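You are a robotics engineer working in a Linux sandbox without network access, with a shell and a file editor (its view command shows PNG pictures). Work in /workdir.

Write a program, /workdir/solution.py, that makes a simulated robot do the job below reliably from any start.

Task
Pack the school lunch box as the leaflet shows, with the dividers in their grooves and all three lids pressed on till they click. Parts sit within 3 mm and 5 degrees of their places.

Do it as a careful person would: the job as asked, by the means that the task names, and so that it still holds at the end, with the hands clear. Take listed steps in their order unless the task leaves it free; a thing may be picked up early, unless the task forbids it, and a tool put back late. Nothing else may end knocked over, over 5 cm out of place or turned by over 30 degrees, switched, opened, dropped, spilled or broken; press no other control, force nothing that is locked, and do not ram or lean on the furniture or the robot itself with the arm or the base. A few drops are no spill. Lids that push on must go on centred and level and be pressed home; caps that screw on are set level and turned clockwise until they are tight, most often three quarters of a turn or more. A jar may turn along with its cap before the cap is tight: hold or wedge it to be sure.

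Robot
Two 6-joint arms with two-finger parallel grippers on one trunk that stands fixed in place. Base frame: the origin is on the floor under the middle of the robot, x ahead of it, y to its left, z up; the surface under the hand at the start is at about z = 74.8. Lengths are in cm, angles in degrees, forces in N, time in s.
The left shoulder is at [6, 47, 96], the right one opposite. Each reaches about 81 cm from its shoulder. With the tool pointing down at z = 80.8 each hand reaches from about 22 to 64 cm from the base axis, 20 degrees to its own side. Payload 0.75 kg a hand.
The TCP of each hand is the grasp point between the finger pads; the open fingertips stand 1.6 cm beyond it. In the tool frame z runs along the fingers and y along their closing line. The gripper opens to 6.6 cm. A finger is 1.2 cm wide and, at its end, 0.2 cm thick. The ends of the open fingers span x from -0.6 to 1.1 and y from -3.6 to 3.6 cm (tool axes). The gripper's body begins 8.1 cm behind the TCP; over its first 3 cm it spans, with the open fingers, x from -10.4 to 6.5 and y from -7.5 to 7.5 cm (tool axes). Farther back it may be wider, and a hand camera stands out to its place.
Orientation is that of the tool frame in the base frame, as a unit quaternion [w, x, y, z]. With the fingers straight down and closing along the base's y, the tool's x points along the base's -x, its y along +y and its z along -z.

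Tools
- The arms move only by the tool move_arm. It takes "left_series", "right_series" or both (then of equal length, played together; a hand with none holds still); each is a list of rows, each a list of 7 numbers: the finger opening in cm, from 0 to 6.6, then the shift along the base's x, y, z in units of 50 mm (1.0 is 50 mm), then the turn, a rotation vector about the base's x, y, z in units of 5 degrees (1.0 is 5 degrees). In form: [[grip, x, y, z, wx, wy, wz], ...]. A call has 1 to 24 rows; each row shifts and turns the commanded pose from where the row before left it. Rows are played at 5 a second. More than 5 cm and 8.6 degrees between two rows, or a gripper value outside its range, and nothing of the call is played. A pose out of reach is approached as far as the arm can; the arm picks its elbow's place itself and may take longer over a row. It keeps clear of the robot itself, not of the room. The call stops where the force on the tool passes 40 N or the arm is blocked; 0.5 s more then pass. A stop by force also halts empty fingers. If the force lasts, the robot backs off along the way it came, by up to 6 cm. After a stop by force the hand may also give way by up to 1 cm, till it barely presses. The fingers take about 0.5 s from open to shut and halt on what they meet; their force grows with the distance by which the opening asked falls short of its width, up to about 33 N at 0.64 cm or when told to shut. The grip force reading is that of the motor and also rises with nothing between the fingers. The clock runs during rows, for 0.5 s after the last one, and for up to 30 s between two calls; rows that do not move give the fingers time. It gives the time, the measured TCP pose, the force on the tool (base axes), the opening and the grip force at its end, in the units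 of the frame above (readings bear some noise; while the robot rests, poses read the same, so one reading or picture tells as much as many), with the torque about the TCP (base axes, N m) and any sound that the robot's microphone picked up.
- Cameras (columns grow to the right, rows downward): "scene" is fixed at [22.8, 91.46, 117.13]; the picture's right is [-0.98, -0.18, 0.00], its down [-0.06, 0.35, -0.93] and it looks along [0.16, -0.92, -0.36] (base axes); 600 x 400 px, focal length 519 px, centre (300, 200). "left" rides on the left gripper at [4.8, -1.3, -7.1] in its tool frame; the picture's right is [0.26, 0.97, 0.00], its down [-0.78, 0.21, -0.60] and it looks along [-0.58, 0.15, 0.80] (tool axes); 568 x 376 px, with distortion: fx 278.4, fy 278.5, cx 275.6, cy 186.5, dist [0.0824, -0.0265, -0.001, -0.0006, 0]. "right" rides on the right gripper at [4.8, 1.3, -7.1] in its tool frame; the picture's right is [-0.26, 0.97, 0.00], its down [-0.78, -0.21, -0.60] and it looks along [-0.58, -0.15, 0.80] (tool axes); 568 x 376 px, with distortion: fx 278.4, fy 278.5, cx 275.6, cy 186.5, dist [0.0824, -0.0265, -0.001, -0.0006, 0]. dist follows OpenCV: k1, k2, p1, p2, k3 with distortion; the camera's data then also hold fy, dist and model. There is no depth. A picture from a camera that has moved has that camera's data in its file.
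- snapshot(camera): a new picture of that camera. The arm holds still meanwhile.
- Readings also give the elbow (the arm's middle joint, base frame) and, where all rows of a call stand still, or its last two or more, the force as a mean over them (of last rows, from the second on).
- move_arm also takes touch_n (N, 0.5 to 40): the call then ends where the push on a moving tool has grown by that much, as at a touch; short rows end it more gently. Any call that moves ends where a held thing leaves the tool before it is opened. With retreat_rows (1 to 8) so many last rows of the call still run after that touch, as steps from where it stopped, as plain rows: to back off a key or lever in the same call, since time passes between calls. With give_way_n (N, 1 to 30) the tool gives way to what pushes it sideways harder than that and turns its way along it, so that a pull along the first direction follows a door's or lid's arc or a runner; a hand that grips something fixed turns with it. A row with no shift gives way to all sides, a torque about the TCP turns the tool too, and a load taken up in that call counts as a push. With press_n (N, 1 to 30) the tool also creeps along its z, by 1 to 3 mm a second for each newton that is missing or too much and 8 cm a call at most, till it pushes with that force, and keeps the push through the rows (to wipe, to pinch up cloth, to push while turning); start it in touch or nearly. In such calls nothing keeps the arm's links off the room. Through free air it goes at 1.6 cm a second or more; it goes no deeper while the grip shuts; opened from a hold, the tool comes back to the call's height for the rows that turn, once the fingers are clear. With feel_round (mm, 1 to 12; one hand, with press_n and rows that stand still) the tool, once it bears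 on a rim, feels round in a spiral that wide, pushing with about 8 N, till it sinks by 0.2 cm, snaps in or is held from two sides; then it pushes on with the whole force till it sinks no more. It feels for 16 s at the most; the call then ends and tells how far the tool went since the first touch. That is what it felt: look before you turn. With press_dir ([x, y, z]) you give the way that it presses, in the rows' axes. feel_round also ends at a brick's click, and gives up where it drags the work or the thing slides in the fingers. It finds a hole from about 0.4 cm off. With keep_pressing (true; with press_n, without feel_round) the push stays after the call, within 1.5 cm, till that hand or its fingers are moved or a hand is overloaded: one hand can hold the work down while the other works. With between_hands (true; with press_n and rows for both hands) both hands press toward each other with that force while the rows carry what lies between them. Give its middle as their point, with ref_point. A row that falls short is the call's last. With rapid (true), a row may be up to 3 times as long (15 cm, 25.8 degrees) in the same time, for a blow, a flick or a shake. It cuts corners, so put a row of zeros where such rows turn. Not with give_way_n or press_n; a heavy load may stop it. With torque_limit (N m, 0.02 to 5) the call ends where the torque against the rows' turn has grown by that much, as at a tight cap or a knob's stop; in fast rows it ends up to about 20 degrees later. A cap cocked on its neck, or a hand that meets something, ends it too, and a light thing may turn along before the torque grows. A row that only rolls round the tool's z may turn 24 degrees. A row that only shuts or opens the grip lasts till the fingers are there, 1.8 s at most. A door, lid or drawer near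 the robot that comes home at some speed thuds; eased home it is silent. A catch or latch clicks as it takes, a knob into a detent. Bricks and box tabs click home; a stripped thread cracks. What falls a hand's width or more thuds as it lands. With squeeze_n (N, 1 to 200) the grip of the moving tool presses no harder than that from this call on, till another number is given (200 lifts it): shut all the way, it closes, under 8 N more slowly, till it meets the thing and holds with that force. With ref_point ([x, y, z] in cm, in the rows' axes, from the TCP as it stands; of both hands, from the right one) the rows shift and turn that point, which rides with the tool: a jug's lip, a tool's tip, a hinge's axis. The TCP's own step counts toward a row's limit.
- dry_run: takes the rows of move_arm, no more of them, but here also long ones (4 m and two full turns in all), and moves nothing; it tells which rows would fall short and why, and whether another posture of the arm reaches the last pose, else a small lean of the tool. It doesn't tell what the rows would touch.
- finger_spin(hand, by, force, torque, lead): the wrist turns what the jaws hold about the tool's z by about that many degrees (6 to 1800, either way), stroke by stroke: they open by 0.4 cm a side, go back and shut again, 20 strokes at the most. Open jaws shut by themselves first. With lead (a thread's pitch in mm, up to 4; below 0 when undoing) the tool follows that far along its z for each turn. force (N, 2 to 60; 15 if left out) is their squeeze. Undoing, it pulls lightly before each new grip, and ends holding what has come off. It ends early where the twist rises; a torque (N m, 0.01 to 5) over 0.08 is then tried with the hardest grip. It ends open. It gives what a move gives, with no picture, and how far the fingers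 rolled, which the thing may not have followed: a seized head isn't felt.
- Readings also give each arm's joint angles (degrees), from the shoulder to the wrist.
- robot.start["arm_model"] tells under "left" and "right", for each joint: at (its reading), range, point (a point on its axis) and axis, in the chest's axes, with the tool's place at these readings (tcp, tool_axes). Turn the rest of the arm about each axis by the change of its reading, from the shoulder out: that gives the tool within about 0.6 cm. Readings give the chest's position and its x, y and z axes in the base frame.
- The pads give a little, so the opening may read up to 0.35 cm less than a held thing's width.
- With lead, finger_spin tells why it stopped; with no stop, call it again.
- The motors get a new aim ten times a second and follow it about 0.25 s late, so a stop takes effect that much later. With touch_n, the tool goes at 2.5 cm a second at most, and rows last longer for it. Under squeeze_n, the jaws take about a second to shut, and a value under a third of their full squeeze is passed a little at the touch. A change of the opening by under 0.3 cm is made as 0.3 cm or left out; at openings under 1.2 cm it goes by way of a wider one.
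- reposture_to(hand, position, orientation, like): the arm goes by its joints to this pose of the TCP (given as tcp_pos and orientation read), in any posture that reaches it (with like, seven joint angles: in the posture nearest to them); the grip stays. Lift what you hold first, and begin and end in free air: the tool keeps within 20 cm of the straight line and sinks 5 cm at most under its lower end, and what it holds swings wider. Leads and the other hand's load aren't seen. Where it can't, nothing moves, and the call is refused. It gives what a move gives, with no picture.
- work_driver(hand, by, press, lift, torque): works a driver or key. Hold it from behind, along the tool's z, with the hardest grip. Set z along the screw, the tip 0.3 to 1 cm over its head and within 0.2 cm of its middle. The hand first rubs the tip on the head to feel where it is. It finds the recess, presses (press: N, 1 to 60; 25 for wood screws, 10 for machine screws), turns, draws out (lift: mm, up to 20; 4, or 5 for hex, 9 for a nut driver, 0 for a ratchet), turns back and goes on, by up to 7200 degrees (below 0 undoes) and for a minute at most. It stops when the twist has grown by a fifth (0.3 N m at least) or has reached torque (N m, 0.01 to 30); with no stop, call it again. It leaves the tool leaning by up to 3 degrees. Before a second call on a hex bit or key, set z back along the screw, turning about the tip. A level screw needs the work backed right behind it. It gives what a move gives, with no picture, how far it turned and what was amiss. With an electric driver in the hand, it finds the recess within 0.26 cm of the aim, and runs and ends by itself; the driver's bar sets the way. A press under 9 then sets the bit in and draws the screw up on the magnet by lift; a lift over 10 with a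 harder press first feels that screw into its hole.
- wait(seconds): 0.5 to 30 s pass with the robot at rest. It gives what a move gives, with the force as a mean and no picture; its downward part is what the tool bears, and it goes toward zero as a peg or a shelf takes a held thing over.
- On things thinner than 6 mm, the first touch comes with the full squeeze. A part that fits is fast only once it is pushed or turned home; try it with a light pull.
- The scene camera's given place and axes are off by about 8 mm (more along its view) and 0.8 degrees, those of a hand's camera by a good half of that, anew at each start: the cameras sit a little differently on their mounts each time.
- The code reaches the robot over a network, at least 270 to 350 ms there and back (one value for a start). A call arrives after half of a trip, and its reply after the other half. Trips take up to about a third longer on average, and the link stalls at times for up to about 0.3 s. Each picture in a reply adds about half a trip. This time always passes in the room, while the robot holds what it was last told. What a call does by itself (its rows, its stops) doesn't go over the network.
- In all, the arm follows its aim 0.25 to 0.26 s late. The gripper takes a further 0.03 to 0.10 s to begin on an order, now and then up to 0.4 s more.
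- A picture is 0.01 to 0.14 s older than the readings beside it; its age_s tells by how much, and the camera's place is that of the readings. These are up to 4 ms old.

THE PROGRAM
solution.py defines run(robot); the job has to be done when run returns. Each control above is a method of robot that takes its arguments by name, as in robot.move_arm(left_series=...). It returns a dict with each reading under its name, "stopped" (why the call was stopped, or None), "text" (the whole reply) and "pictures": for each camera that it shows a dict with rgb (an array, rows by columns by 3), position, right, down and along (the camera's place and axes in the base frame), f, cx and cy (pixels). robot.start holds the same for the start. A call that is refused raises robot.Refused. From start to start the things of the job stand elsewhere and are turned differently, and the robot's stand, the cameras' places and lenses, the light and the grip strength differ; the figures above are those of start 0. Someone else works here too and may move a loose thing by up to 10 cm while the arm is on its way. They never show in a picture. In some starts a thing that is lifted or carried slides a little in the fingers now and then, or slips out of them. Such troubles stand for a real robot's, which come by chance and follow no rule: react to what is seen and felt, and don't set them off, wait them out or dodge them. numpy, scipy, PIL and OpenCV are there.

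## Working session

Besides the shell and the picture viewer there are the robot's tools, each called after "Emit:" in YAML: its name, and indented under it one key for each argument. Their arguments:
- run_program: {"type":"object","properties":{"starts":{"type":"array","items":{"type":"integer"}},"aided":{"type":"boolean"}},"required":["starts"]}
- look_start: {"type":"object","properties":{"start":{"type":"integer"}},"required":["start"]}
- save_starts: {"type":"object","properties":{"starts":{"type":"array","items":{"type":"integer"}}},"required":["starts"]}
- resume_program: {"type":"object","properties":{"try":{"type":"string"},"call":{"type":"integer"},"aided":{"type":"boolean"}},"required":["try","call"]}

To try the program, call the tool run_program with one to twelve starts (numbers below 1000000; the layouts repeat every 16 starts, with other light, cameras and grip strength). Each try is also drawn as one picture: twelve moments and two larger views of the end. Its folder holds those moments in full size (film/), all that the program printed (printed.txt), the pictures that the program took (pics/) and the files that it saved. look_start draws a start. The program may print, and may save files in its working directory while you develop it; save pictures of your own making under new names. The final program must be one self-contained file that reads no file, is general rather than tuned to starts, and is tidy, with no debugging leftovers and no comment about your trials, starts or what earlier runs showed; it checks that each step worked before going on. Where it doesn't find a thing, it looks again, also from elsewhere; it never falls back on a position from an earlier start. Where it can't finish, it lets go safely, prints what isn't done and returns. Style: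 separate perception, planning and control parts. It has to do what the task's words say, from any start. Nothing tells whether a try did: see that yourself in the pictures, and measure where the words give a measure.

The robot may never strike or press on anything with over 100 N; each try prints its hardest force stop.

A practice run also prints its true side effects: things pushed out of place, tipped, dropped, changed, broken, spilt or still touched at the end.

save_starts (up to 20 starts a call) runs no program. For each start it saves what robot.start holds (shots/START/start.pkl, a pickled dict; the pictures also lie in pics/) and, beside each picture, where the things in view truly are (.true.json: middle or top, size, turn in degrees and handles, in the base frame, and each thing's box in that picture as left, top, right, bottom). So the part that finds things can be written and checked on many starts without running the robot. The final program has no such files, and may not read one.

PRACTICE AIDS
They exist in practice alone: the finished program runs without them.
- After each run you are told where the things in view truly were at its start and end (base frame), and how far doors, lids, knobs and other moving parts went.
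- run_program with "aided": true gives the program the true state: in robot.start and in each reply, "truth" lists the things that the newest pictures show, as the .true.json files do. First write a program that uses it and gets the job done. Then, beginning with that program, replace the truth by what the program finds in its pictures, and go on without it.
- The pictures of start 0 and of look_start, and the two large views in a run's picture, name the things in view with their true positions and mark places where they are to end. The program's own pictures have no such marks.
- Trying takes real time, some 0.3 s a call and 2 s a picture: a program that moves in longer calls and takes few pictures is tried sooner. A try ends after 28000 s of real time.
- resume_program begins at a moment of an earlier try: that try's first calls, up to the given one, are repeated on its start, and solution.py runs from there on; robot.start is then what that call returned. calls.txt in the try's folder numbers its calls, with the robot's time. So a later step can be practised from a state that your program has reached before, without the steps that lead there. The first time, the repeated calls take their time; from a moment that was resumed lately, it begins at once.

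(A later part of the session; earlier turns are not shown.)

```bash
cd /workdir; ls; ls src dev runs; wc -l src/* dev/*.py; cat runs/009_start5/notes.txt
```

```text
dev
pics
runs
shots
solution.py
src
start0
truths.txt
view
dev:
an.py
base0.py
build.sh
cam.py
core1.py
fit0.py
kin0.py
lab.py
mont.py
t1.py
t2.py
t3.py
t4.py
t5.py
t6.py
t7.py
t8.py
t9.py
x1.py
x2.py
x3.py

runs:
002_start1
003_start0
004_start1
005_start0
006_start0
006_start4
006_start9
007_start14
007_start4
007_start6
008_start5
009_start21
009_start5

src:
a_geometry.py
b_kinematics.py
c_belief.py
d_pictures.py
g_control.py
  147 src/a_geometry.py
  112 src/b_kinematics.py
  146 src/c_belief.py
  167 src/d_pictures.py
  119 src/g_control.py
   23 dev/an.py
   52 dev/base0.py
   29 dev/cam.py
  139 dev/core1.py
   73 dev/fit0.py
   23 dev/kin0.py
  118 dev/lab.py
   16 dev/mont.py
   35 dev/t1.py
   72 dev/t2.py
   32 dev/t3.py
   43 dev/t4.py
   15 dev/t5.py
   36 dev/t6.py
   33 dev/t7.py
   33 dev/t8.py
   21 dev/t9.py
   37 dev/x1.py
   38 dev/x2.py
   36 dev/x3.py
 1595 total
go right  t 3.5 [ 28. -38. 103.] err [ 0.04 -0.02 -0.15 -0.27  0.47  0.04] q [-0.02  0.45 -0.07 -0.07  0.16 -0.05] F [4.6, 1.6, 4.0] g 6.6 
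go left  t 6.7 [35.   10.22 97.89] err [-0.1  -0.04 -0.15  0.13  0.11 -0.22] q [-0.11  0.11  0.11 -0.03 -0.05  0.11] F [1.5, -2.1, 0.5] g 6.6 
fit left 116 130 [ 0.26 -1.93  0.5  -1.59 -1.1  -1.21] chi 1.7
go left  t 10.0 [39.2   3.46 91.85] err [-0.1  -0.07 -0.03  0.05 -0.08  0.15] q [-0.17  0.01  0.05  0.12 -0.03 -0.34] F [7.9, -11.8, 1.2] g 6.6 
fit left 207 212 [ 0.26 -0.06 -0.21 -0.05 -1.15  0.03] chi 5.4
go left  t 14.6 [43.65 11.91 91.23] err [ 0.02  0.11 -0.05 -0.09 -0.1  -0.  ] q [ 0.12 -0.17  0.4  -0.05 -0.35  0.18] F [0.1, 1.3, -0.5] g 6.6 
fit left 145 146 [-0.29  0.06 -0.03  0.23 -0.15  0.11] chi 3.5
skip box
go left  t 18.3 [38.13 10.68 87.26] err [ 0.11 -0.08  0.09 -0.17  0.01  0.06] q [ 0.09  0.07 -0.27 -0.24  0.08  0.18] F [2.2, -3.4, -0.6] g 6.6 
fit left 122 139 [ 0.1  -0.03  0.14 -0.07 -0.28 -0.04] chi 3.1
mount left 97 104 chi 4.8
  offsets [ 0.69  0.58 -1.02 -0.69  2.49  0.15] tool [-0.12  0.03  0.05 -0.04  0.09  0.  ] mount [ 0.46  0.2  -0.34  0.27  0.44 -0.23]
go left  t 22.6 [30.85  2.47 93.19] err [-0.07  0.12 -0.1   0.31  0.13  0.44] q [-0.06  0.1   0.01  0.02  0.39 -0.39] F [-2.9, 7.9, -4.1] g 6.6 
fit left 170 172 [-0.17 -0.18  0.01 -0.16 -0.08 -0.11] chi 3.8
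skip box
go left  t 28.5 [46.05 17.24 92.25] err [-0.12  0.14  0.11  0.13 -0.08 -0.19] q [ 0.03 -0.38  0.36  0.16  0.06  0.15] F [0.0, 0.0, 0.7] g 6.6 
fit left 196 230 [-0.04  0.07 -0.01  0.03 -0.09 -0.03] chi 0.6
  offsets [ 0.76  0.54 -1.06 -0.76  2.66  0.24] tool [-0.16  0.03  0.1  -0.06  0.07  0.  ] joints [[-0.07  0.23  0.6  -0.01  0.03 -0.03]
 [ 0.18  1.16  0.52  0.27  0.3   0.28]]
grip left 3.0 t 30.7 g 3.01 f 0.0 [46.02 17.41 92.34] [-0.8, 0.6, -1.1] 
go left over t 33.7 [38.53  3.54 88.  ] err [ 0.07 -0.06  0.1   0.   -0.17  0.02] q [-0.03  0.05 -0.29  0.16  0.12 -0.12] F [6.6, -8.5, 0.8] g 3.01 
go left down t 36.3 [38.53  3.54 82.35] err [ 0.04 -0.03 -0.13 -0.02 -0.03  0.18] q [ 0.    0.17 -0.05  0.02 -0.18 -0.17] F [4.2, -6.8, -0.7] g 3.01 
go left fine t 38.3 [38.53  3.54 82.35] err [-0.04  0.09 -0.08  0.27  0.22  0.04] q [ 0.03  0.1  -0.05  0.03  0.3  -0.07] F [-5.0, 6.9, -1.7] g 3.01 
go left fine t 40.5 [38.53  3.54 82.35] err [ 0.16 -0.11  0.11 -0.32 -0.42  0.07] q [ 0.01 -0.07 -0.07  0.13 -0.39 -0.07] F [4.4, -4.8, -0.7] g 3.01 
go left fine t 42.5 [38.53  3.54 82.35] err [ 0.06  0.    0.1   0.04 -0.1   0.01] q [ 0.02 -0.04 -0.13  0.13  0.13 -0.07] F [-5.8, 6.6, -1.9] g 3.01 
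go left  t 45.3 [38.53  3.54 79.85] err [ 0.03  0.02  0.06 -0.02 -0.03  0.1 ] q [ 0.03 -0.08  0.04  0.02 -0.   -0.09] F [2.4, -2.6, -1.5] g 3.01 
grip left 0 t 47.1 g 0.65 f 20.2 [38.58  3.53 79.92] [2.3, -2.9, -0.4] 
go left drag t 51.1 [28.53  1.54 79.85] err [ 0.12  0.07  0.08 -0.02 -0.23 -0.04] q [ 0.09 -0.15  0.11  0.23 -0.09  0.01] F [2.0, -4.1, 0.3] g 0.65 
grip left 3.0 t 53.4 g 2.94 f 0.1 [28.67  1.63 79.94] [-3.3, 8.0, -2.4] 
go left  t 56.4 [28.67  1.63 87.94] err [-0.   -0.09 -0.01 -0.07  0.02 -0.32] q [-0.01  0.13 -0.21 -0.12  0.05  0.35] F [-0.3, -0.9, -1.8] g 2.94 
grip left 6.6 t 58.1 g 6.57 f 0.0 [28.7   1.57 87.94] [0.5, -1.5, -2.0] 
go left  t 61.8 [27.8   5.92 91.63] err [-0.03  0.16 -0.02  0.14  0.02  0.1 ] q [ 0.03 -0.18  0.3   0.06  0.02 -0.1 ] F [-0.8, 3.3, -2.6] g 6.57 
box moved [36.6  2.  74.8]
fit left 118 149 [-0.03 -0.14  0.03 -0.18  0.03  0.22] chi 2.1
go left  t 66.4 [ 28.  38. 103.] err [ 0.12 -0.2  -0.06 -0.4  -0.18 -0.39] q [-0.06  0.17 -0.02 -0.31 -0.46  0.36] F [-4.0, 2.0, -1.6] g 6.57 
go right  t 70.6 [25.39 -4.44 97.89] err [-0.12  0.12  0.03 -0.03  0.09 -0.01] q [ 0.18  0.16 -0.31  0.05  0.23  0.16] F [1.1, 5.3, 2.5] g 6.6 
fit right 122 142 [-1.14 -0.03 -0.82  0.13  1.94  0.02] chi 1.1
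go right  t 74.1 [29.52  2.13 91.8 ] err [ 0.07  0.09  0.45  0.73 -0.27 -0.1 ] q [-0.05 -0.54  0.13  0.04 -0.36  0.07] F [6.8, 16.3, 3.9] g 6.6 
fit right 158 196 [0.51 0.15 0.1  0.04 1.39 0.37] chi 12.3
go right  t 78.8 [34.   -6.12 91.32] err [-0.02 -0.05 -0.28 -0.25  0.07  0.13] q [ 0.02  0.24  0.13 -0.08 -0.12 -0.1 ] F [2.6, 3.9, -2.2] g 6.6 
fit right 147 151 [-0.42 -0.03 -0.21 -0.32  0.18  0.22] chi 4.0
skip box
go right  t 82.7 [28.53 -4.78 87.25] err [-0.04 -0.07 -0.11 -0.11  0.13 -0.21] q [ 0.01  0.05  0.11 -0.04  0.03  0.26] F [2.6, 5.8, 0.5] g 6.6 
fit right 97 145 [-0.14  0.14 -0.04  0.26  0.05  0.2 ] chi 3.2
mount right 98 104 chi 1.4
  offsets [ 1.39 -0.07 -0.15 -2.56 -0.79  1.81] tool [ 0.07 -0.05 -0.03  0.05 -0.06  0.  ] mount [-0.49  0.04  0.04 -0.13 -0.35  0.05]
go right  t 86.6 [20.87  3.37 93.37] err [-0.12  0.08  0.1  -0.04  0.16 -0.04] q [ 0.09  0.13 -0.47  0.19  0.41 -0.06] F [0.8, 3.5, 1.0] g 6.6 
fit right 172 173 [-0.11 -0.    0.27  0.17 -0.54 -0.21] chi 9.4
skip box
go right  t 92.4 [ 36.43 -11.8   92.47] err [ 0.02 -0.27 -0.15 -0.23  0.11 -0.06] q [-0.24 -0.07  0.37 -0.07 -0.02 -0.16] F [2.4, 1.6, -1.7] g 6.6 
fit right 224 239 [ 0.07  0.09 -0.22 -0.27 -0.22 -0.17] chi 5.7
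  offsets [ 1.06 -0.15 -0.02 -2.16 -0.9   1.17] tool [ 0.06  0.03 -0.04  0.05 -0.06  0.  ] joints [[ 0.02  0.66  0.2  -0.05  0.15  0.14]
 [ 0.17  1.23  0.43  0.24  0.29  0.27]]
go right  t 95.5 [ 31.98 -15.65  98.58] err [ 0.02  0.08 -0.09  0.2  -0.28  0.19] q [ 0.07  0.02  0.21  0.09 -0.52 -0.31] F [5.7, 4.5, 2.1] g 6.6 
grip left 2.6 t 97.3 g 2.57 f 0.0 [ 28.18  37.82 102.93] [-1.6, 2.6, 0.1] 
go left over t 101.3 [34.45 41.12 88.  ] err [-0.01  0.01 -0.31  0.03  0.32  0.02] q [-0.    0.57  0.05 -0.05 -0.29  0.09] F [4.9, -0.4, -2.5] g 2.57 
go left down t 103.7 [34.45 41.12 82.63] err [ 0.15  0.    0.12  0.06 -0.13 -0.02] q [-0.04 -0.06 -0.29  0.19  0.18 -0.22] F [3.5, -0.9, -6.6] g 2.57 
go left fine t 105.7 [34.45 41.12 82.63] err [-0.11 -0.02  0.06 -0.14  0.27 -0.22] q [ 0.06 -0.07 -0.03 -0.01  0.46  0.18] F [-4.0, -1.3, -6.9] g 2.57 
go left fine t 107.7 [34.45 41.12 82.63] err [ 0.1   0.05  0.09 -0.   -0.26 -0.08] q [ 0.1  -0.12 -0.09  0.   -0.    0.18] F [2.3, -0.3, -2.9] g 2.57 
go left fine t 109.7 [34.45 41.12 82.63] err [-0.01 -0.04 -0.01  0.09  0.12 -0.1 ] q [-0.14  0.06 -0.09  0.19  0.11 -0.22] F [-0.6, 0.1, -5.8] g 2.57 
go left  t 112.9 [34.45 41.12 79.63] err [ 0.14  0.06  0.1   0.11 -0.15  0.23] q [ 0.05 -0.13 -0.16  0.23  0.04 -0.4 ] F [3.1, -0.1, -7.5] g 2.57 
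grip left 0 t 114.7 g 0.19 f 19.9 [34.57 41.16 79.75] [2.3, -0.9, 0.1] 
go left lift t 118.1 [34.57 41.16 86.75] err [ 0.07  0.04  0.34  0.1  -0.77 -0.1 ] q [ 0.01 -0.79  0.12  0.12 -0.09  0.06] F [-4.7, 0.1, 2.5] g 0.19 
go left up t 120.7 [34.63 41.2  90.  ] err [ 0.14  0.   -0.05  0.04 -0.03 -0.18] q [-0.01  0.3  -0.25  0.04 -0.04  0.16] F [1.0, -1.0, 0.1] g 0.19 
go left over t 125.9 [34.23  5.68 90.  ] err [-0.17  0.14 -0.07 -0.    0.52  0.36] q [ 0.07 -0.15  0.31 -0.49  0.12 -0.09] F [-2.1, 3.7, -3.4] g 0.19 
go left down t 128.7 [34.23  5.68 83.81] err [-0.04  0.08 -0.09  0.18  0.34  0.09] q [ 0.08  0.1  -0.06 -0.3   0.25  0.21] F [-5.0, 8.3, -2.1] g 0.19 
go left fine t 130.7 [34.23  5.68 83.81] err [ 0.06 -0.11 -0.01 -0.26 -0.08  0.25] q [ 0.01  0.11 -0.16  0.   -0.15 -0.29] F [1.8, -2.3, -2.4] g 0.19 
go left fine t 132.9 [34.23  5.68 83.81] err [ 0.01 -0.11 -0.   -0.2  -0.01 -0.31] q [-0.01  0.02 -0.04 -0.1  -0.25  0.31] F [0.9, -3.0, -2.2] g 0.19 
go left fine t 134.9 [34.23  5.68 83.81] err [-0.04  0.03  0.01  0.09  0.13  0.19] q [-0.01  0.01 -0.07 -0.1   0.24 -0.09] F [0.6, -1.1, -0.5] g 0.19 
fit right 108 155 [-0.05  0.02  0.05 -0.03 -0.06 -0.15] chi 1.6
   held {'name': 'long divider', 'centre': [36.5, 6.1, 82.2], 'size': [0.8, 14.9, 4.1], 'yaw': 91.0, 'tilt': 1, 'foot_top_z': [80.1, 84.4]}
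   err [ 0.27  0.09  0.15 -0.05  0.04  0.7 ]
go left  t 137.8 [34.28  5.47 83.68] err [-0.02 -0.11  0.08 -0.17  0.24  0.16] q [ 0.02  0.05 -0.31 -0.38  0.22  0.11] F [0.9, 0.0, -1.4] g 0.19 
fit right 106 154 [-0.01 -0.02  0.02 -0.05 -0.07 -0.11] chi 0.8
   held {'name': 'long divider', 'centre': [36.6, 5.7, 82.2], 'size': [0.8, 14.9, 4.1], 'yaw': 90.0, 'tilt': 1, 'foot_top_z': [80.0, 84.3]}
   err [-0.13 -0.01  0.15 -0.05  0.04 -0.28]
go left  t 140.8 [34.25  5.48 83.61] err [-0.01  0.22 -0.15  0.18  0.07  0.23] q [ 0.1  -0.06  0.42  0.09 -0.13 -0.21] F [-2.9, 5.5, -3.0] g 0.19 
go left enter t 143.6 [34.25  5.48 81.81] err [-0.01  0.17 -0.07  0.46  0.1   0.03] q [0.04 0.07 0.01 0.08 0.37 0.05] F [-4.3, 8.6, -3.3] g 0.19 
fit right 122 156 [-0.02  0.13  0.   -0.2  -0.05  0.01] chi 5.4
   truth long divider [36.5, 6.0, 80.2] 90.0 1 [78.0, 82.3] in box [-0.09  4.02  5.4 ]
   truth long divider [39.3, 38.8, 78.0] 0.0 0 [76.0, 80.1] in box [ 2.87 36.8   3.18]
go left home t 147.2 [34.25  5.48 78.71] err [ 0.08 -0.02  0.19  0.01 -0.12 -0.13] q [ 0.04 -0.15 -0.11  0.07  0.19  0.18] F [0.5, -3.6, -1.1] g 0.19 
fit right 127 153 [ 0.08 -0.11 -0.04 -0.14  0.02 -0.01] chi 4.2
   truth long divider [36.6, 5.8, 77.3] 90.0 0 [75.2, 79.4] in box [0.01 3.82 2.5 ]
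   truth long divider [39.3, 38.8, 78.0] 0.0 0 [76.0, 80.1] in box [ 2.87 36.8   3.18]
push left 10 t 150.1 moved [-0.05  0.09 -0.1 ] F [1.6, -2.9, 14.2]  
fit right 128 154 [ 0.01 -0.01  0.   -0.11 -0.02 -0.03] chi 0.4
   truth long divider [36.6, 5.9, 77.3] 90.0 0 [75.2, 79.3] in box [0.01 3.92 2.5 ]
   truth long divider [39.3, 38.8, 78.0] 0.0 0 [76.0, 80.1] in box [ 2.87 36.8   3.19]
grip left 2.0 t 153.5 g 2.01 f 0.0 [34.29  5.51 78.85] [2.6, -5.0, -1.9] 
go left  t 156.5 [34.29  5.51 86.85] err [-0.13  0.07  0.11 -0.2   0.12 -0.25] q [-0.   -0.42  0.47 -0.24 -0.24  0.3 ] F [1.8, -4.9, 0.0] g 2.01 
fit right 149 155 [ 0.   -0.01  0.03  0.   -0.07 -0.09] chi 0.6
   truth long divider [36.6, 5.9, 77.2] 90.0 0 [75.2, 79.3] in box [0.01 3.92 2.4 ]
   truth long divider [39.3, 38.8, 78.0] 0.0 0 [76.0, 80.1] in box [ 2.86 36.81  3.19]
   truth teal lunch box [36.6, 2.0, 77.1] -90.0 0 [74.8, 79.4] in box [-0.    0.02  2.3 ]
grip left 2.6 t 158.8 g 2.6 f 0.0 [34.17  5.58 86.99] [-2.0, 3.5, -2.6] 
go left up t 160.8 [34.17  5.58 88.  ] err [ 0.01 -0.03  0.   -0.02  0.06  0.2 ] q [ 0.01  0.09 -0.17 -0.07  0.13 -0.14] F [-2.2, 3.4, -1.3] g 2.6 
go left over t 165.2 [38.75 36.38 88.  ] err [ 0.06 -0.06  0.04 -0.22 -0.25  0.1 ] q [ 0.01 -0.11 -0.   -0.07 -0.19 -0.1 ] F [-2.4, 0.7, -0.9] g 2.6 
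go left down t 167.8 [38.75 36.38 82.64] err [ 0.08  0.1  -0.19  0.46  0.07 -0.  ] q [ 0.02  0.5  -0.19  0.43  0.06 -0.28] F [-3.3, 2.1, -5.2] g 2.6 
go left fine t 169.8 [38.75 36.38 82.64] err [ 0.1  -0.02  0.21 -0.22 -0.29 -0.31] q [ 0.05 -0.39  0.04  0.04 -0.13  0.32] F [-4.5, 3.9, -0.6] g 2.6 
go left fine t 171.8 [38.75 36.38 82.64] err [ 0.04  0.04 -0.1   0.05  0.   -0.07] q [ 0.06  0.17 -0.01  0.11 -0.15  0.02] F [-1.4, -1.4, -1.4] g 2.6 
go left fine t 173.8 [38.75 36.38 82.64] err [ 0.09  0.01  0.06 -0.07 -0.24  0.04] q [ 0.06 -0.09 -0.02  0.09 -0.11 -0.08] F [-0.4, -1.4, -0.9] g 2.6 
go left  t 177.0 [38.75 36.38 79.64] err [-0.01  0.04  0.02 -0.07  0.02 -0.02] q [ 0.08 -0.08  0.06 -0.06 -0.04  0.14] F [-0.3, 0.8, -3.1] g 2.6 
grip left 0 t 178.8 g 0.19 f 19.7 [38.75 36.4  79.67] [-0.7, 0.2, -0.6] 
go left lift t 182.2 [38.75 36.4  86.67] err [ 0.1  -0.07  0.05 -0.17 -0.09 -0.09] q [ 0.02  0.   -0.18 -0.09 -0.03  0.17] F [-1.0, 3.0, -2.3] g 0.19 
go left up t 185.0 [38.85 36.33 90.  ] err [-0.04 -0.02 -0.01 -0.02 -0.04  0.1 ] q [-0.05 -0.05  0.08 -0.02 -0.03 -0.16] F [1.9, -1.8, -1.6] g 0.19 
go left over t 189.4 [34.22 -1.64 90.  ] err [-0.25  0.12 -0.05  0.14  0.2  -0.09] q [-0.14 -0.33  0.65 -0.11 -0.09 -0.07] F [1.1, -3.8, 1.1] g 0.19 
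go left down t 192.0 [34.22 -1.64 83.72] err [ 0.14  0.1  -0.16  0.05 -0.08  0.26] q [ 0.14  0.14  0.07  0.15 -0.14 -0.23] F [3.1, -6.9, -1.0] g 0.19 
go left fine t 194.1 [34.22 -1.64 83.72] err [-0.09  0.04 -0.1   0.26  0.05 -0.12] q [-0.08  0.07  0.06  0.04  0.12  0.07] F [-1.0, 0.4, -2.1] g 0.19 
go left fine t 196.1 [34.22 -1.64 83.72] err [ 0.1  -0.06  0.12 -0.01 -0.1   0.04] q [ 0.04  0.1  -0.41  0.05  0.26  0.07] F [5.1, -11.7, -0.5] g 0.19 
go left fine t 198.1 [34.22 -1.64 83.72] err [ 0.08 -0.04  0.09 -0.   -0.08  0.02] q [ 0.03  0.07 -0.29  0.05  0.18  0.07] F [4.0, -7.4, -0.1] g 0.19 
fit right 111 155 [-0.   -0.    0.01 -0.03 -0.03 -0.08] chi 0.3
   held {'name': 'long divider', 'centre': [36.9, -1.9, 82.3], 'size': [0.8, 14.9, 4.1], 'yaw': -90.0, 'tilt': 0, 'foot_top_z': [80.2, 84.3]}
   err [ 0.03  0.28  0.25  0.05 -0.03 -0.26]
go left  t 201.0 [34.03 -1.66 83.56] err [-0.15 -0.09  0.07 -0.09  0.23 -0.22] q [-0.09 -0.08 -0.06 -0.31  0.05  0.28] F [-4.7, 10.1, -2.8] g 0.19 
fit right 99 155 [-0.01 -0.01  0.   -0.   -0.03 -0.03] chi 0.1
   held {'name': 'long divider', 'centre': [36.5, -2.0, 82.1], 'size': [0.8, 14.9, 4.1], 'yaw': -90.0, 'tilt': 0, 'foot_top_z': [80.0, 84.2]}
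   err [ 0.13 -0.12  0.05  0.05 -0.03 -0.26]
go left  t 203.9 [34.   -1.64 83.58] err [-0.05 -0.08  0.11 -0.06 -0.07  0.15] q [-0.1   0.   -0.21  0.04  0.21 -0.21] F [1.6, -3.6, -1.2] g 0.19 
go left enter t 206.9 [34.   -1.64 81.78] err [ 0.15  0.08 -0.04  0.08 -0.04  0.23] q [ 0.15  0.1  -0.1   0.07  0.09 -0.08] F [-0.3, 3.4, -1.1] g 0.19 
fit right 117 155 [ 0.03  0.04  0.01  0.01 -0.06  0.07] chi 0.9
   truth long divider [36.6, 5.9, 77.2] 91.0 0 [75.2, 79.3] in box [0.01 3.92 2.4 ]
   truth long divider [36.8, -1.7, 80.2] -89.0 0 [78.1, 82.3] in box [ 0.18 -3.68  5.4 ]
go left home t 210.6 [34.   -1.63 78.68] err [ 0.08 -0.01  0.16 -0.03 -0.15  0.21] q [ 0.02 -0.07 -0.15  0.13  0.21 -0.2 ] F [1.3, -3.9, 0.3] g 0.19 
fit right 117 156 [-0.06 -0.01 -0.01 -0.05 -0.02  0.05] chi 0.9
   truth long divider [36.5, 5.9, 77.2] 91.0 0 [75.2, 79.3] in box [-0.09  3.92  2.4 ]
   truth long divider [36.6, -1.8, 77.3] -89.0 0 [75.2, 79.4] in box [-0.02 -3.78  2.5 ]
push left 10 t 213.4 moved [-0.07  0.08 -0.04] F [6.5, -15.4, 13.6]  
fit right 120 156 [-0.03 -0.    0.01 -0.06 -0.07  0.08] chi 0.7
   truth long divider [36.5, 5.9, 77.2] 91.0 0 [75.2, 79.3] in box [-0.09  3.92  2.4 ]
   truth long divider [36.6, -1.8, 77.3] -89.0 0 [75.2, 79.3] in box [-0.02 -3.78  2.5 ]
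grip left 2.0 t 216.8 g 2.01 f 0.0 [34.02 -1.59 78.8 ] [4.3, -12.1, 0.3] 
go left  t 219.9 [34.02 -1.59 86.8 ] err [-0.05 -0.18 -0.18  0.09  0.38 -0.22] q [-0.01  0.54 -0.73 -0.42  0.3   0.46] F [2.7, -7.1, -1.3] g 2.01 
fit right 130 155 [-0.01 -0.    0.01 -0.03 -0.06  0.03] chi 0.2
   truth long divider [36.5, 5.9, 77.2] 91.0 0 [75.2, 79.3] in box [-0.09  3.92  2.4 ]
   truth long divider [36.6, -1.8, 77.2] -89.0 0 [75.2, 79.3] in box [-0.02 -3.78  2.4 ]
   truth teal lunch box [36.6, 2.0, 77.1] -89.0 0 [74.8, 79.4] in box [-0.    0.02  2.3 ]
grip left 2.6 t 221.9 g 2.6 f 0.0 [33.98 -1.76 86.63] [3.5, -10.1, -0.5] 
go left up t 223.9 [33.98 -1.76 88.  ] err [-0.02 -0.    0.04 -0.08  0.19  0.15] q [ 0.04 -0.01 -0.11 -0.22  0.13 -0.01] F [1.5, -4.9, -0.7] g 2.6 
go left over t 228.3 [34.4  24.15 88.  ] err [ 0.05  0.07  0.08  0.26 -0.38 -0.06] q [-0.1  -0.16  0.06  0.53 -0.04 -0.33] F [-1.9, 1.4, -0.6] g 2.6 
go left down t 230.9 [34.4  24.15 82.55] err [ 0.07  0.1  -0.16  0.38 -0.07 -0.05] q [ 0.01  0.29 -0.06  0.46 -0.04 -0.26] F [-1.9, 3.6, -3.0] g 2.6 
go left fine t 232.9 [34.4  24.15 82.55] err [ 0.07  0.05  0.05  0.25 -0.13 -0.13] q [-0.03 -0.01 -0.12  0.38  0.18 -0.16] F [-5.4, 2.1, -2.5] g 2.6 
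go left fine t 234.9 [34.4  24.15 82.55] err [ 0.09 -0.02  0.05  0.02 -0.19 -0.08] q [-0.02 -0.01 -0.11  0.19 -0.01 -0.06] F [0.6, -1.5, -2.6] g 2.6 
go left fine t 236.9 [34.4  24.15 82.55] err [ 0.09 -0.02  0.06  0.02 -0.19 -0.08] q [-0.02 -0.03 -0.11  0.19 -0.   -0.06] F [1.2, -0.8, -1.6] g 2.6 
go left  t 240.1 [34.4  24.15 79.55] err [-0.03  0.   -0.05  0.11  0.05  0.06] q [-0.05  0.1  -0.03  0.09  0.04 -0.18] F [3.8, -3.5, -2.0] g 2.6 
grip left 0 t 241.9 g 0.19 f 19.6 [34.45 24.19 79.54] [-1.6, 2.8, -0.2] 
go left lift t 245.3 [34.45 24.19 86.54] err [ 0.11  0.    0.01  0.04 -0.16 -0.29] q [ 0.04  0.06 -0.11  0.16 -0.06  0.24] F [5.8, -5.2, 1.2] g 0.19 
go left up t 248.2 [34.55 24.19 90.  ] err [-0.09  0.05  0.01 -0.07  0.02 -0.01] q [ 0.01 -0.19  0.23 -0.07 -0.07  0.06] F [-3.6, 1.4, -2.7] g 0.19 
go left over t 251.0 [36.62  8.69 90.  ] err [-0.24  0.15  0.03  0.25  0.2  -0.3 ] q [-0.11 -0.32  0.48  0.    0.15  0.19] F [0.2, -2.6, 0.1] g 0.19 
go left down t 253.6 [36.62  8.69 83.6 ] err [ 0.12  0.06 -0.1   0.14 -0.01 -0.05] q [ 0.12  0.21 -0.18  0.1   0.07  0.12] F [-4.1, 3.4, -3.3] g 0.19 
go left fine t 255.6 [36.62  8.69 83.6 ] err [-0.01 -0.03  0.02 -0.04 -0.11 -0.02] q [-0.07 -0.05  0.04  0.07 -0.09 -0.08] F [-4.5, 5.3, -3.1] g 0.19 
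fit right 141 157 [ 0.01 -0.02 -0.02 -0.1  -0.13  0.02] chi 0.8
   held {'name': 'short divider', 'centre': [36.8, 9.1, 82.2], 'size': [0.3, 6.6, 4.1], 'yaw': 0.0, 'tilt': 0, 'foot_top_z': [80.2, 84.3]}
   err [ 0.22 -0.01  0.15 -0.03 -0.04 -0.24]
go left  t 258.4 [36.39  8.66 83.47] err [ 0.07 -0.03 -0.03 -0.07 -0.09 -0.01] q [ 0.03  0.09 -0.09  0.03 -0.11  0.03] F [-5.0, 6.3, -3.8] g 0.19 
fit right 142 157 [ 0.    0.   -0.01 -0.09 -0.11  0.03] chi 0.6
   held {'name': 'short divider', 'centre': [36.6, 9.1, 82.1], 'size': [0.3, 6.6, 4.1], 'yaw': 1.0, 'tilt': 0, 'foot_top_z': [80.0, 84.1]}
   err [ 0.02 -0.01  0.05 -0.03 -0.04  0.77]
go left  t 261.3 [36.44  8.63 83.39] err [ 0.07 -0.03  0.1  -0.02 -0.15  0.11] q [ 0.   -0.05 -0.12  0.11  0.06 -0.16] F [-3.2, 4.4, -2.2] g 0.19 
go left enter t 264.3 [36.43  8.63 81.59] err [ 0.31 -0.27  0.98 -0.81 -0.78  0.23] q [ 0.04 -0.9  -0.44  0.12  0.23 -0.25] F [-8.4, 10.7, 2.9] g 0.19 
fit right 143 158 [ 0.01 -0.01 -0.01 -0.06 -0.12  0.01] chi 0.6
   truth short divider [36.9, 8.8, 81.2] 0.0 3 [79.0, 83.4] in box [0.32 6.82 6.4 ]
   truth short divider [38.9, 24.6, 78.0] 0.0 0 [76.0, 80.1] in box [ 2.39 22.61  3.19]
go left home t 268.4 [36.43  8.64 78.49] err [ 0.69 -0.58  2.51 -1.96 -1.66  0.06] q [ 0.17 -2.62 -0.55  0.09  0.6   0.07] F [-8.9, 12.7, 17.8] g 0.22 
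box moved [36.7  1.3 74.8]
fit right 133 145 [ 0.01 -0.02 -0.06 -0.15 -0.03 -0.34] chi 1.9
   truth short divider [37.3, 8.3, 80.0] 0.0 30 [76.6, 83.5] in box [0.69 7.   5.2 ]
   truth short divider [38.9, 24.6, 78.0] 0.0 0 [76.0, 80.1] in box [ 2.5  23.28  3.2 ]
push left 10 t 271.2 moved [0.05 0.04 0.07] F [8.5, -10.7, 15.9]  
fit right 134 147 [-0.   -0.   -0.01 -0.14 -0.05 -0.12] chi 0.8
   truth short divider [37.4, 8.3, 80.1] 0.0 30 [76.7, 83.6] in box [0.78 6.99 5.3 ]
   truth short divider [38.9, 24.6, 78.0] 0.0 0 [76.0, 80.1] in box [ 2.48 23.27  3.2 ]
grip left 2.0 t 274.7 g 2.01 f 0.0 [37.43  8.03 81.14] [2.0, -3.3, -0.4] 
go left  t 277.7 [37.43  8.03 89.14] err [ 0.04 -0.05 -0.1   0.01 -0.12 -0.25] q [-0.03  0.14 -0.04  0.09 -0.17  0.19] F [1.0, -2.4, -0.4] g 2.01 
fit right 138 148 [ 0.01  0.02  0.02 -0.01 -0.12 -0.11] chi 0.9
   truth short divider [37.5, 7.9, 79.0] 1.0 52 [75.1, 82.8] in box [0.87 6.59 4.2 ]
   truth short divider [38.9, 24.6, 78.0] 0.0 0 [76.0, 80.1] in box [ 2.46 23.28  3.2 ]
   truth teal lunch box [36.7, 1.3, 77.1] -89.0 0 [74.8, 79.4] in box [0.  0.  2.3]
grip left 2.6 t 279.9 g 2.6 f 0.1 [37.48  7.98 89.06] [-2.4, 2.6, -1.9] 
go left over t 282.9 [38.7  24.56 88.  ] err [ 0.15 -0.03  0.13 -0.08 -0.51 -0.29] q [ 0.   -0.09 -0.14  0.05 -0.16  0.34] F [1.7, -1.3, -0.7] g 2.6 
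go left down t 285.5 [38.7  24.56 82.65] err [-0.24  0.08 -0.24  0.32  0.64  0.12] q [-0.07  0.24  0.14  0.26  0.2  -0.49] F [-6.3, 3.2, -4.3] g 2.6 
go left fine t 287.5 [38.7  24.56 82.65] err [ 0.23 -0.08  0.22 -0.02 -0.52  0.17] q [-0.08 -0.21 -0.23  0.26 -0.2  -0.39] F [4.8, -1.5, -2.3] g 2.6 
go left fine t 289.5 [38.7  24.56 82.65] err [-0.1   0.06 -0.05 -0.01  0.42 -0.11] q [ 0.12  0.1  -0.04 -0.04  0.43  0.11] F [-5.5, 1.5, -2.4] g 2.6 
go left fine t 291.5 [38.7  24.56 82.65] err [ 0.15 -0.09  0.14 -0.28 -0.43  0.07] q [ 0.01 -0.14 -0.02 -0.34 -0.28  0.31] F [2.6, -1.3, -0.1] g 2.6 
go left  t 294.8 [38.7  24.56 79.65] err [ 0.03 -0.02 -0.07 -0.1   0.02 -0.08] q [ 0.05  0.19 -0.09 -0.25 -0.    0.35] F [-8.8, 2.7, -2.0] g 2.6 
grip left 0 t 296.6 g 0.19 f 20.0 [38.78 24.49 79.62] [-4.8, 1.6, -0.5] 
go left lift t 300.0 [38.78 24.49 86.62] err [ 0.14 -0.03  0.07  0.07 -0.29 -0.21] q [-0.02  0.05 -0.27  0.23  0.01  0.05] F [4.9, -2.4, 1.8] g 0.19 
go left up t 302.8 [38.93 24.46 90.  ] err [-0.03  0.    0.   -0.17  0.18  0.11] q [ 0.09 -0.    0.04 -0.26  0.09  0.1 ] F [7.0, -4.3, 1.4] g 0.19 
go left over t 306.6 [36.86 -5.93 90.  ] err [-0.13  0.15  0.19  0.26  0.15  0.16] q [-0.05 -0.38  0.26  0.14  0.36 -0.34] F [-3.3, 2.5, -0.9] g 0.19 
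go left down t 309.2 [36.86 -5.93 83.67] err [ 0.15  0.1  -0.12 -0.01  0.14  0.24] q [ 0.2   0.12  0.01 -0.13 -0.05  0.02] F [-8.6, 12.8, -3.2] g 0.19 
go left fine t 311.2 [36.86 -5.93 83.67] err [-0.01 -0.05 -0.04 -0.05  0.04  0.07] q [-0.03  0.09 -0.09 -0.04 -0.04 -0.08] F [5.5, -8.2, 0.3] g 0.19 
fit right 109 146 [-0.   -0.01 -0.01 -0.12 -0.04 -0.02] chi 0.5
   held {'name': 'short divider', 'centre': [36.9, -5.8, 82.2], 'size': [0.3, 6.6, 4.1], 'yaw': 1.0, 'tilt': 1, 'foot_top_z': [80.1, 84.2]}
   err [0.12 0.02 0.15 0.   0.   0.37]
go left  t 314.1 [36.73 -6.01 83.49] err [-0.1   0.05 -0.08 -0.03  0.14 -0.15] q [ 0.   -0.09  0.33 -0.25 -0.13  0.29] F [-9.3, 13.2, -2.4] g 0.19 
fit right 110 146 [ 0.    0.   -0.01 -0.15 -0.05 -0.02] chi 0.7
   held {'name': 'short divider', 'centre': [36.7, -5.8, 82.0], 'size': [0.3, 6.6, 4.1], 'yaw': 0.0, 'tilt': 1, 'foot_top_z': [79.9, 84.0]}
   err [-0.08  0.02 -0.05  0.    0.   -0.63]
go left  t 317.0 [36.7  -5.99 83.46] err [-0.04 -0.03  0.03 -0.11  0.04 -0.34] q [ 0.03 -0.   -0.02 -0.25  0.06  0.47] F [-4.7, 6.7, -2.8] g 0.19 
go left enter t 320.0 [36.7  -5.99 81.66] err [ 0.07 -0.05  0.18 -0.12  0.03  0.02] q [ 0.06 -0.03 -0.27 -0.08  0.23  0.  ] F [-3.4, 3.9, -2.8] g 0.19 
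fit right 90 147 [-0.01 -0.1   0.   -0.02 -0.03 -0.07] chi 2.3
   truth short divider [37.5, 7.7, 79.0] 1.0 52 [75.1, 82.8] in box [0.87 6.39 4.2 ]
   truth short divider [36.8, -5.9, 80.4] 1.0 1 [78.3, 82.4] in box [ 0.02 -7.2   5.6 ]
go left home t 323.8 [36.7  -5.99 78.56] err [ 0.09 -0.19  0.34 -0.1   0.04 -0.01] q [ 0.    0.09 -0.87  0.07  0.71 -0.22] F [-2.9, 1.3, 0.5] g 0.19 
fit right 87 146 [ 0.01 -0.05 -0.02 -0.05 -0.04 -0.01] chi 0.6
   truth short divider [37.5, 7.7, 79.0] 1.0 52 [75.1, 82.8] in box [0.87 6.39 4.2 ]
   truth short divider [36.8, -6.0, 77.5] 1.0 1 [75.4, 79.5] in box [ 0.02 -7.3   2.7 ]
push left 10 t 326.7 moved [-0.    0.16  0.11] F [8.7, -13.2, 13.7]  
fit right 82 149 [-0.03  0.08  0.02 -0.02  0.01 -0.02] chi 1.6
   truth short divider [37.5, 7.9, 79.0] 1.0 52 [75.1, 82.8] in box [0.87 6.59 4.2 ]
   truth short divider [36.8, -5.9, 77.6] 0.0 1 [75.5, 79.6] in box [ 0.02 -7.2   2.8 ]
grip left 2.0 t 330.1 g 2.01 f 0.1 [36.89 -6.02 79.09] [-6.0, 8.9, -0.9] 
go left  t 333.1 [36.89 -6.02 87.09] err [ 0.09 -0.09 -0.05  0.06  0.03  0.02] q [ 0.02  0.39 -0.65  0.06  0.31 -0.09] F [10.1, -16.2, 0.5] g 2.01 
fit right 118 147 [ 0.    0.05  0.01 -0.03 -0.06 -0.02] chi 0.8
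   truth short divider [37.5, 7.9, 79.0] 1.0 52 [75.1, 82.8] in box [0.87 6.59 4.2 ]
   truth short divider [36.8, -5.8, 77.2] 1.0 0 [75.2, 79.3] in box [ 0.03 -7.1   2.4 ]
   truth teal lunch box [36.7, 1.3, 77.1] -89.0 0 [74.8, 79.4] in box [ 0.  -0.   2.3]
go left up t 335.6 [36.98 -6.1  88.  ] err [ 0.02 -0.03 -0.01  0.03 -0.01  0.13] q [-0.03  0.09 -0.16  0.09  0.05 -0.2 ] F [6.8, -9.9, 0.3] g 2.01 
go left over t 339.8 [ 30.  30. 100.] err [ 0.03  0.03 -0.02 -0.34  0.07  0.38] q [ 0.29 -0.07  0.11 -0.33 -0.18 -0.02] F [-2.0, 1.9, -2.0] g 2.01 
fit right 139 150 [ 0.01  0.    0.01  0.06 -0.11 -0.04] chi 0.5
```

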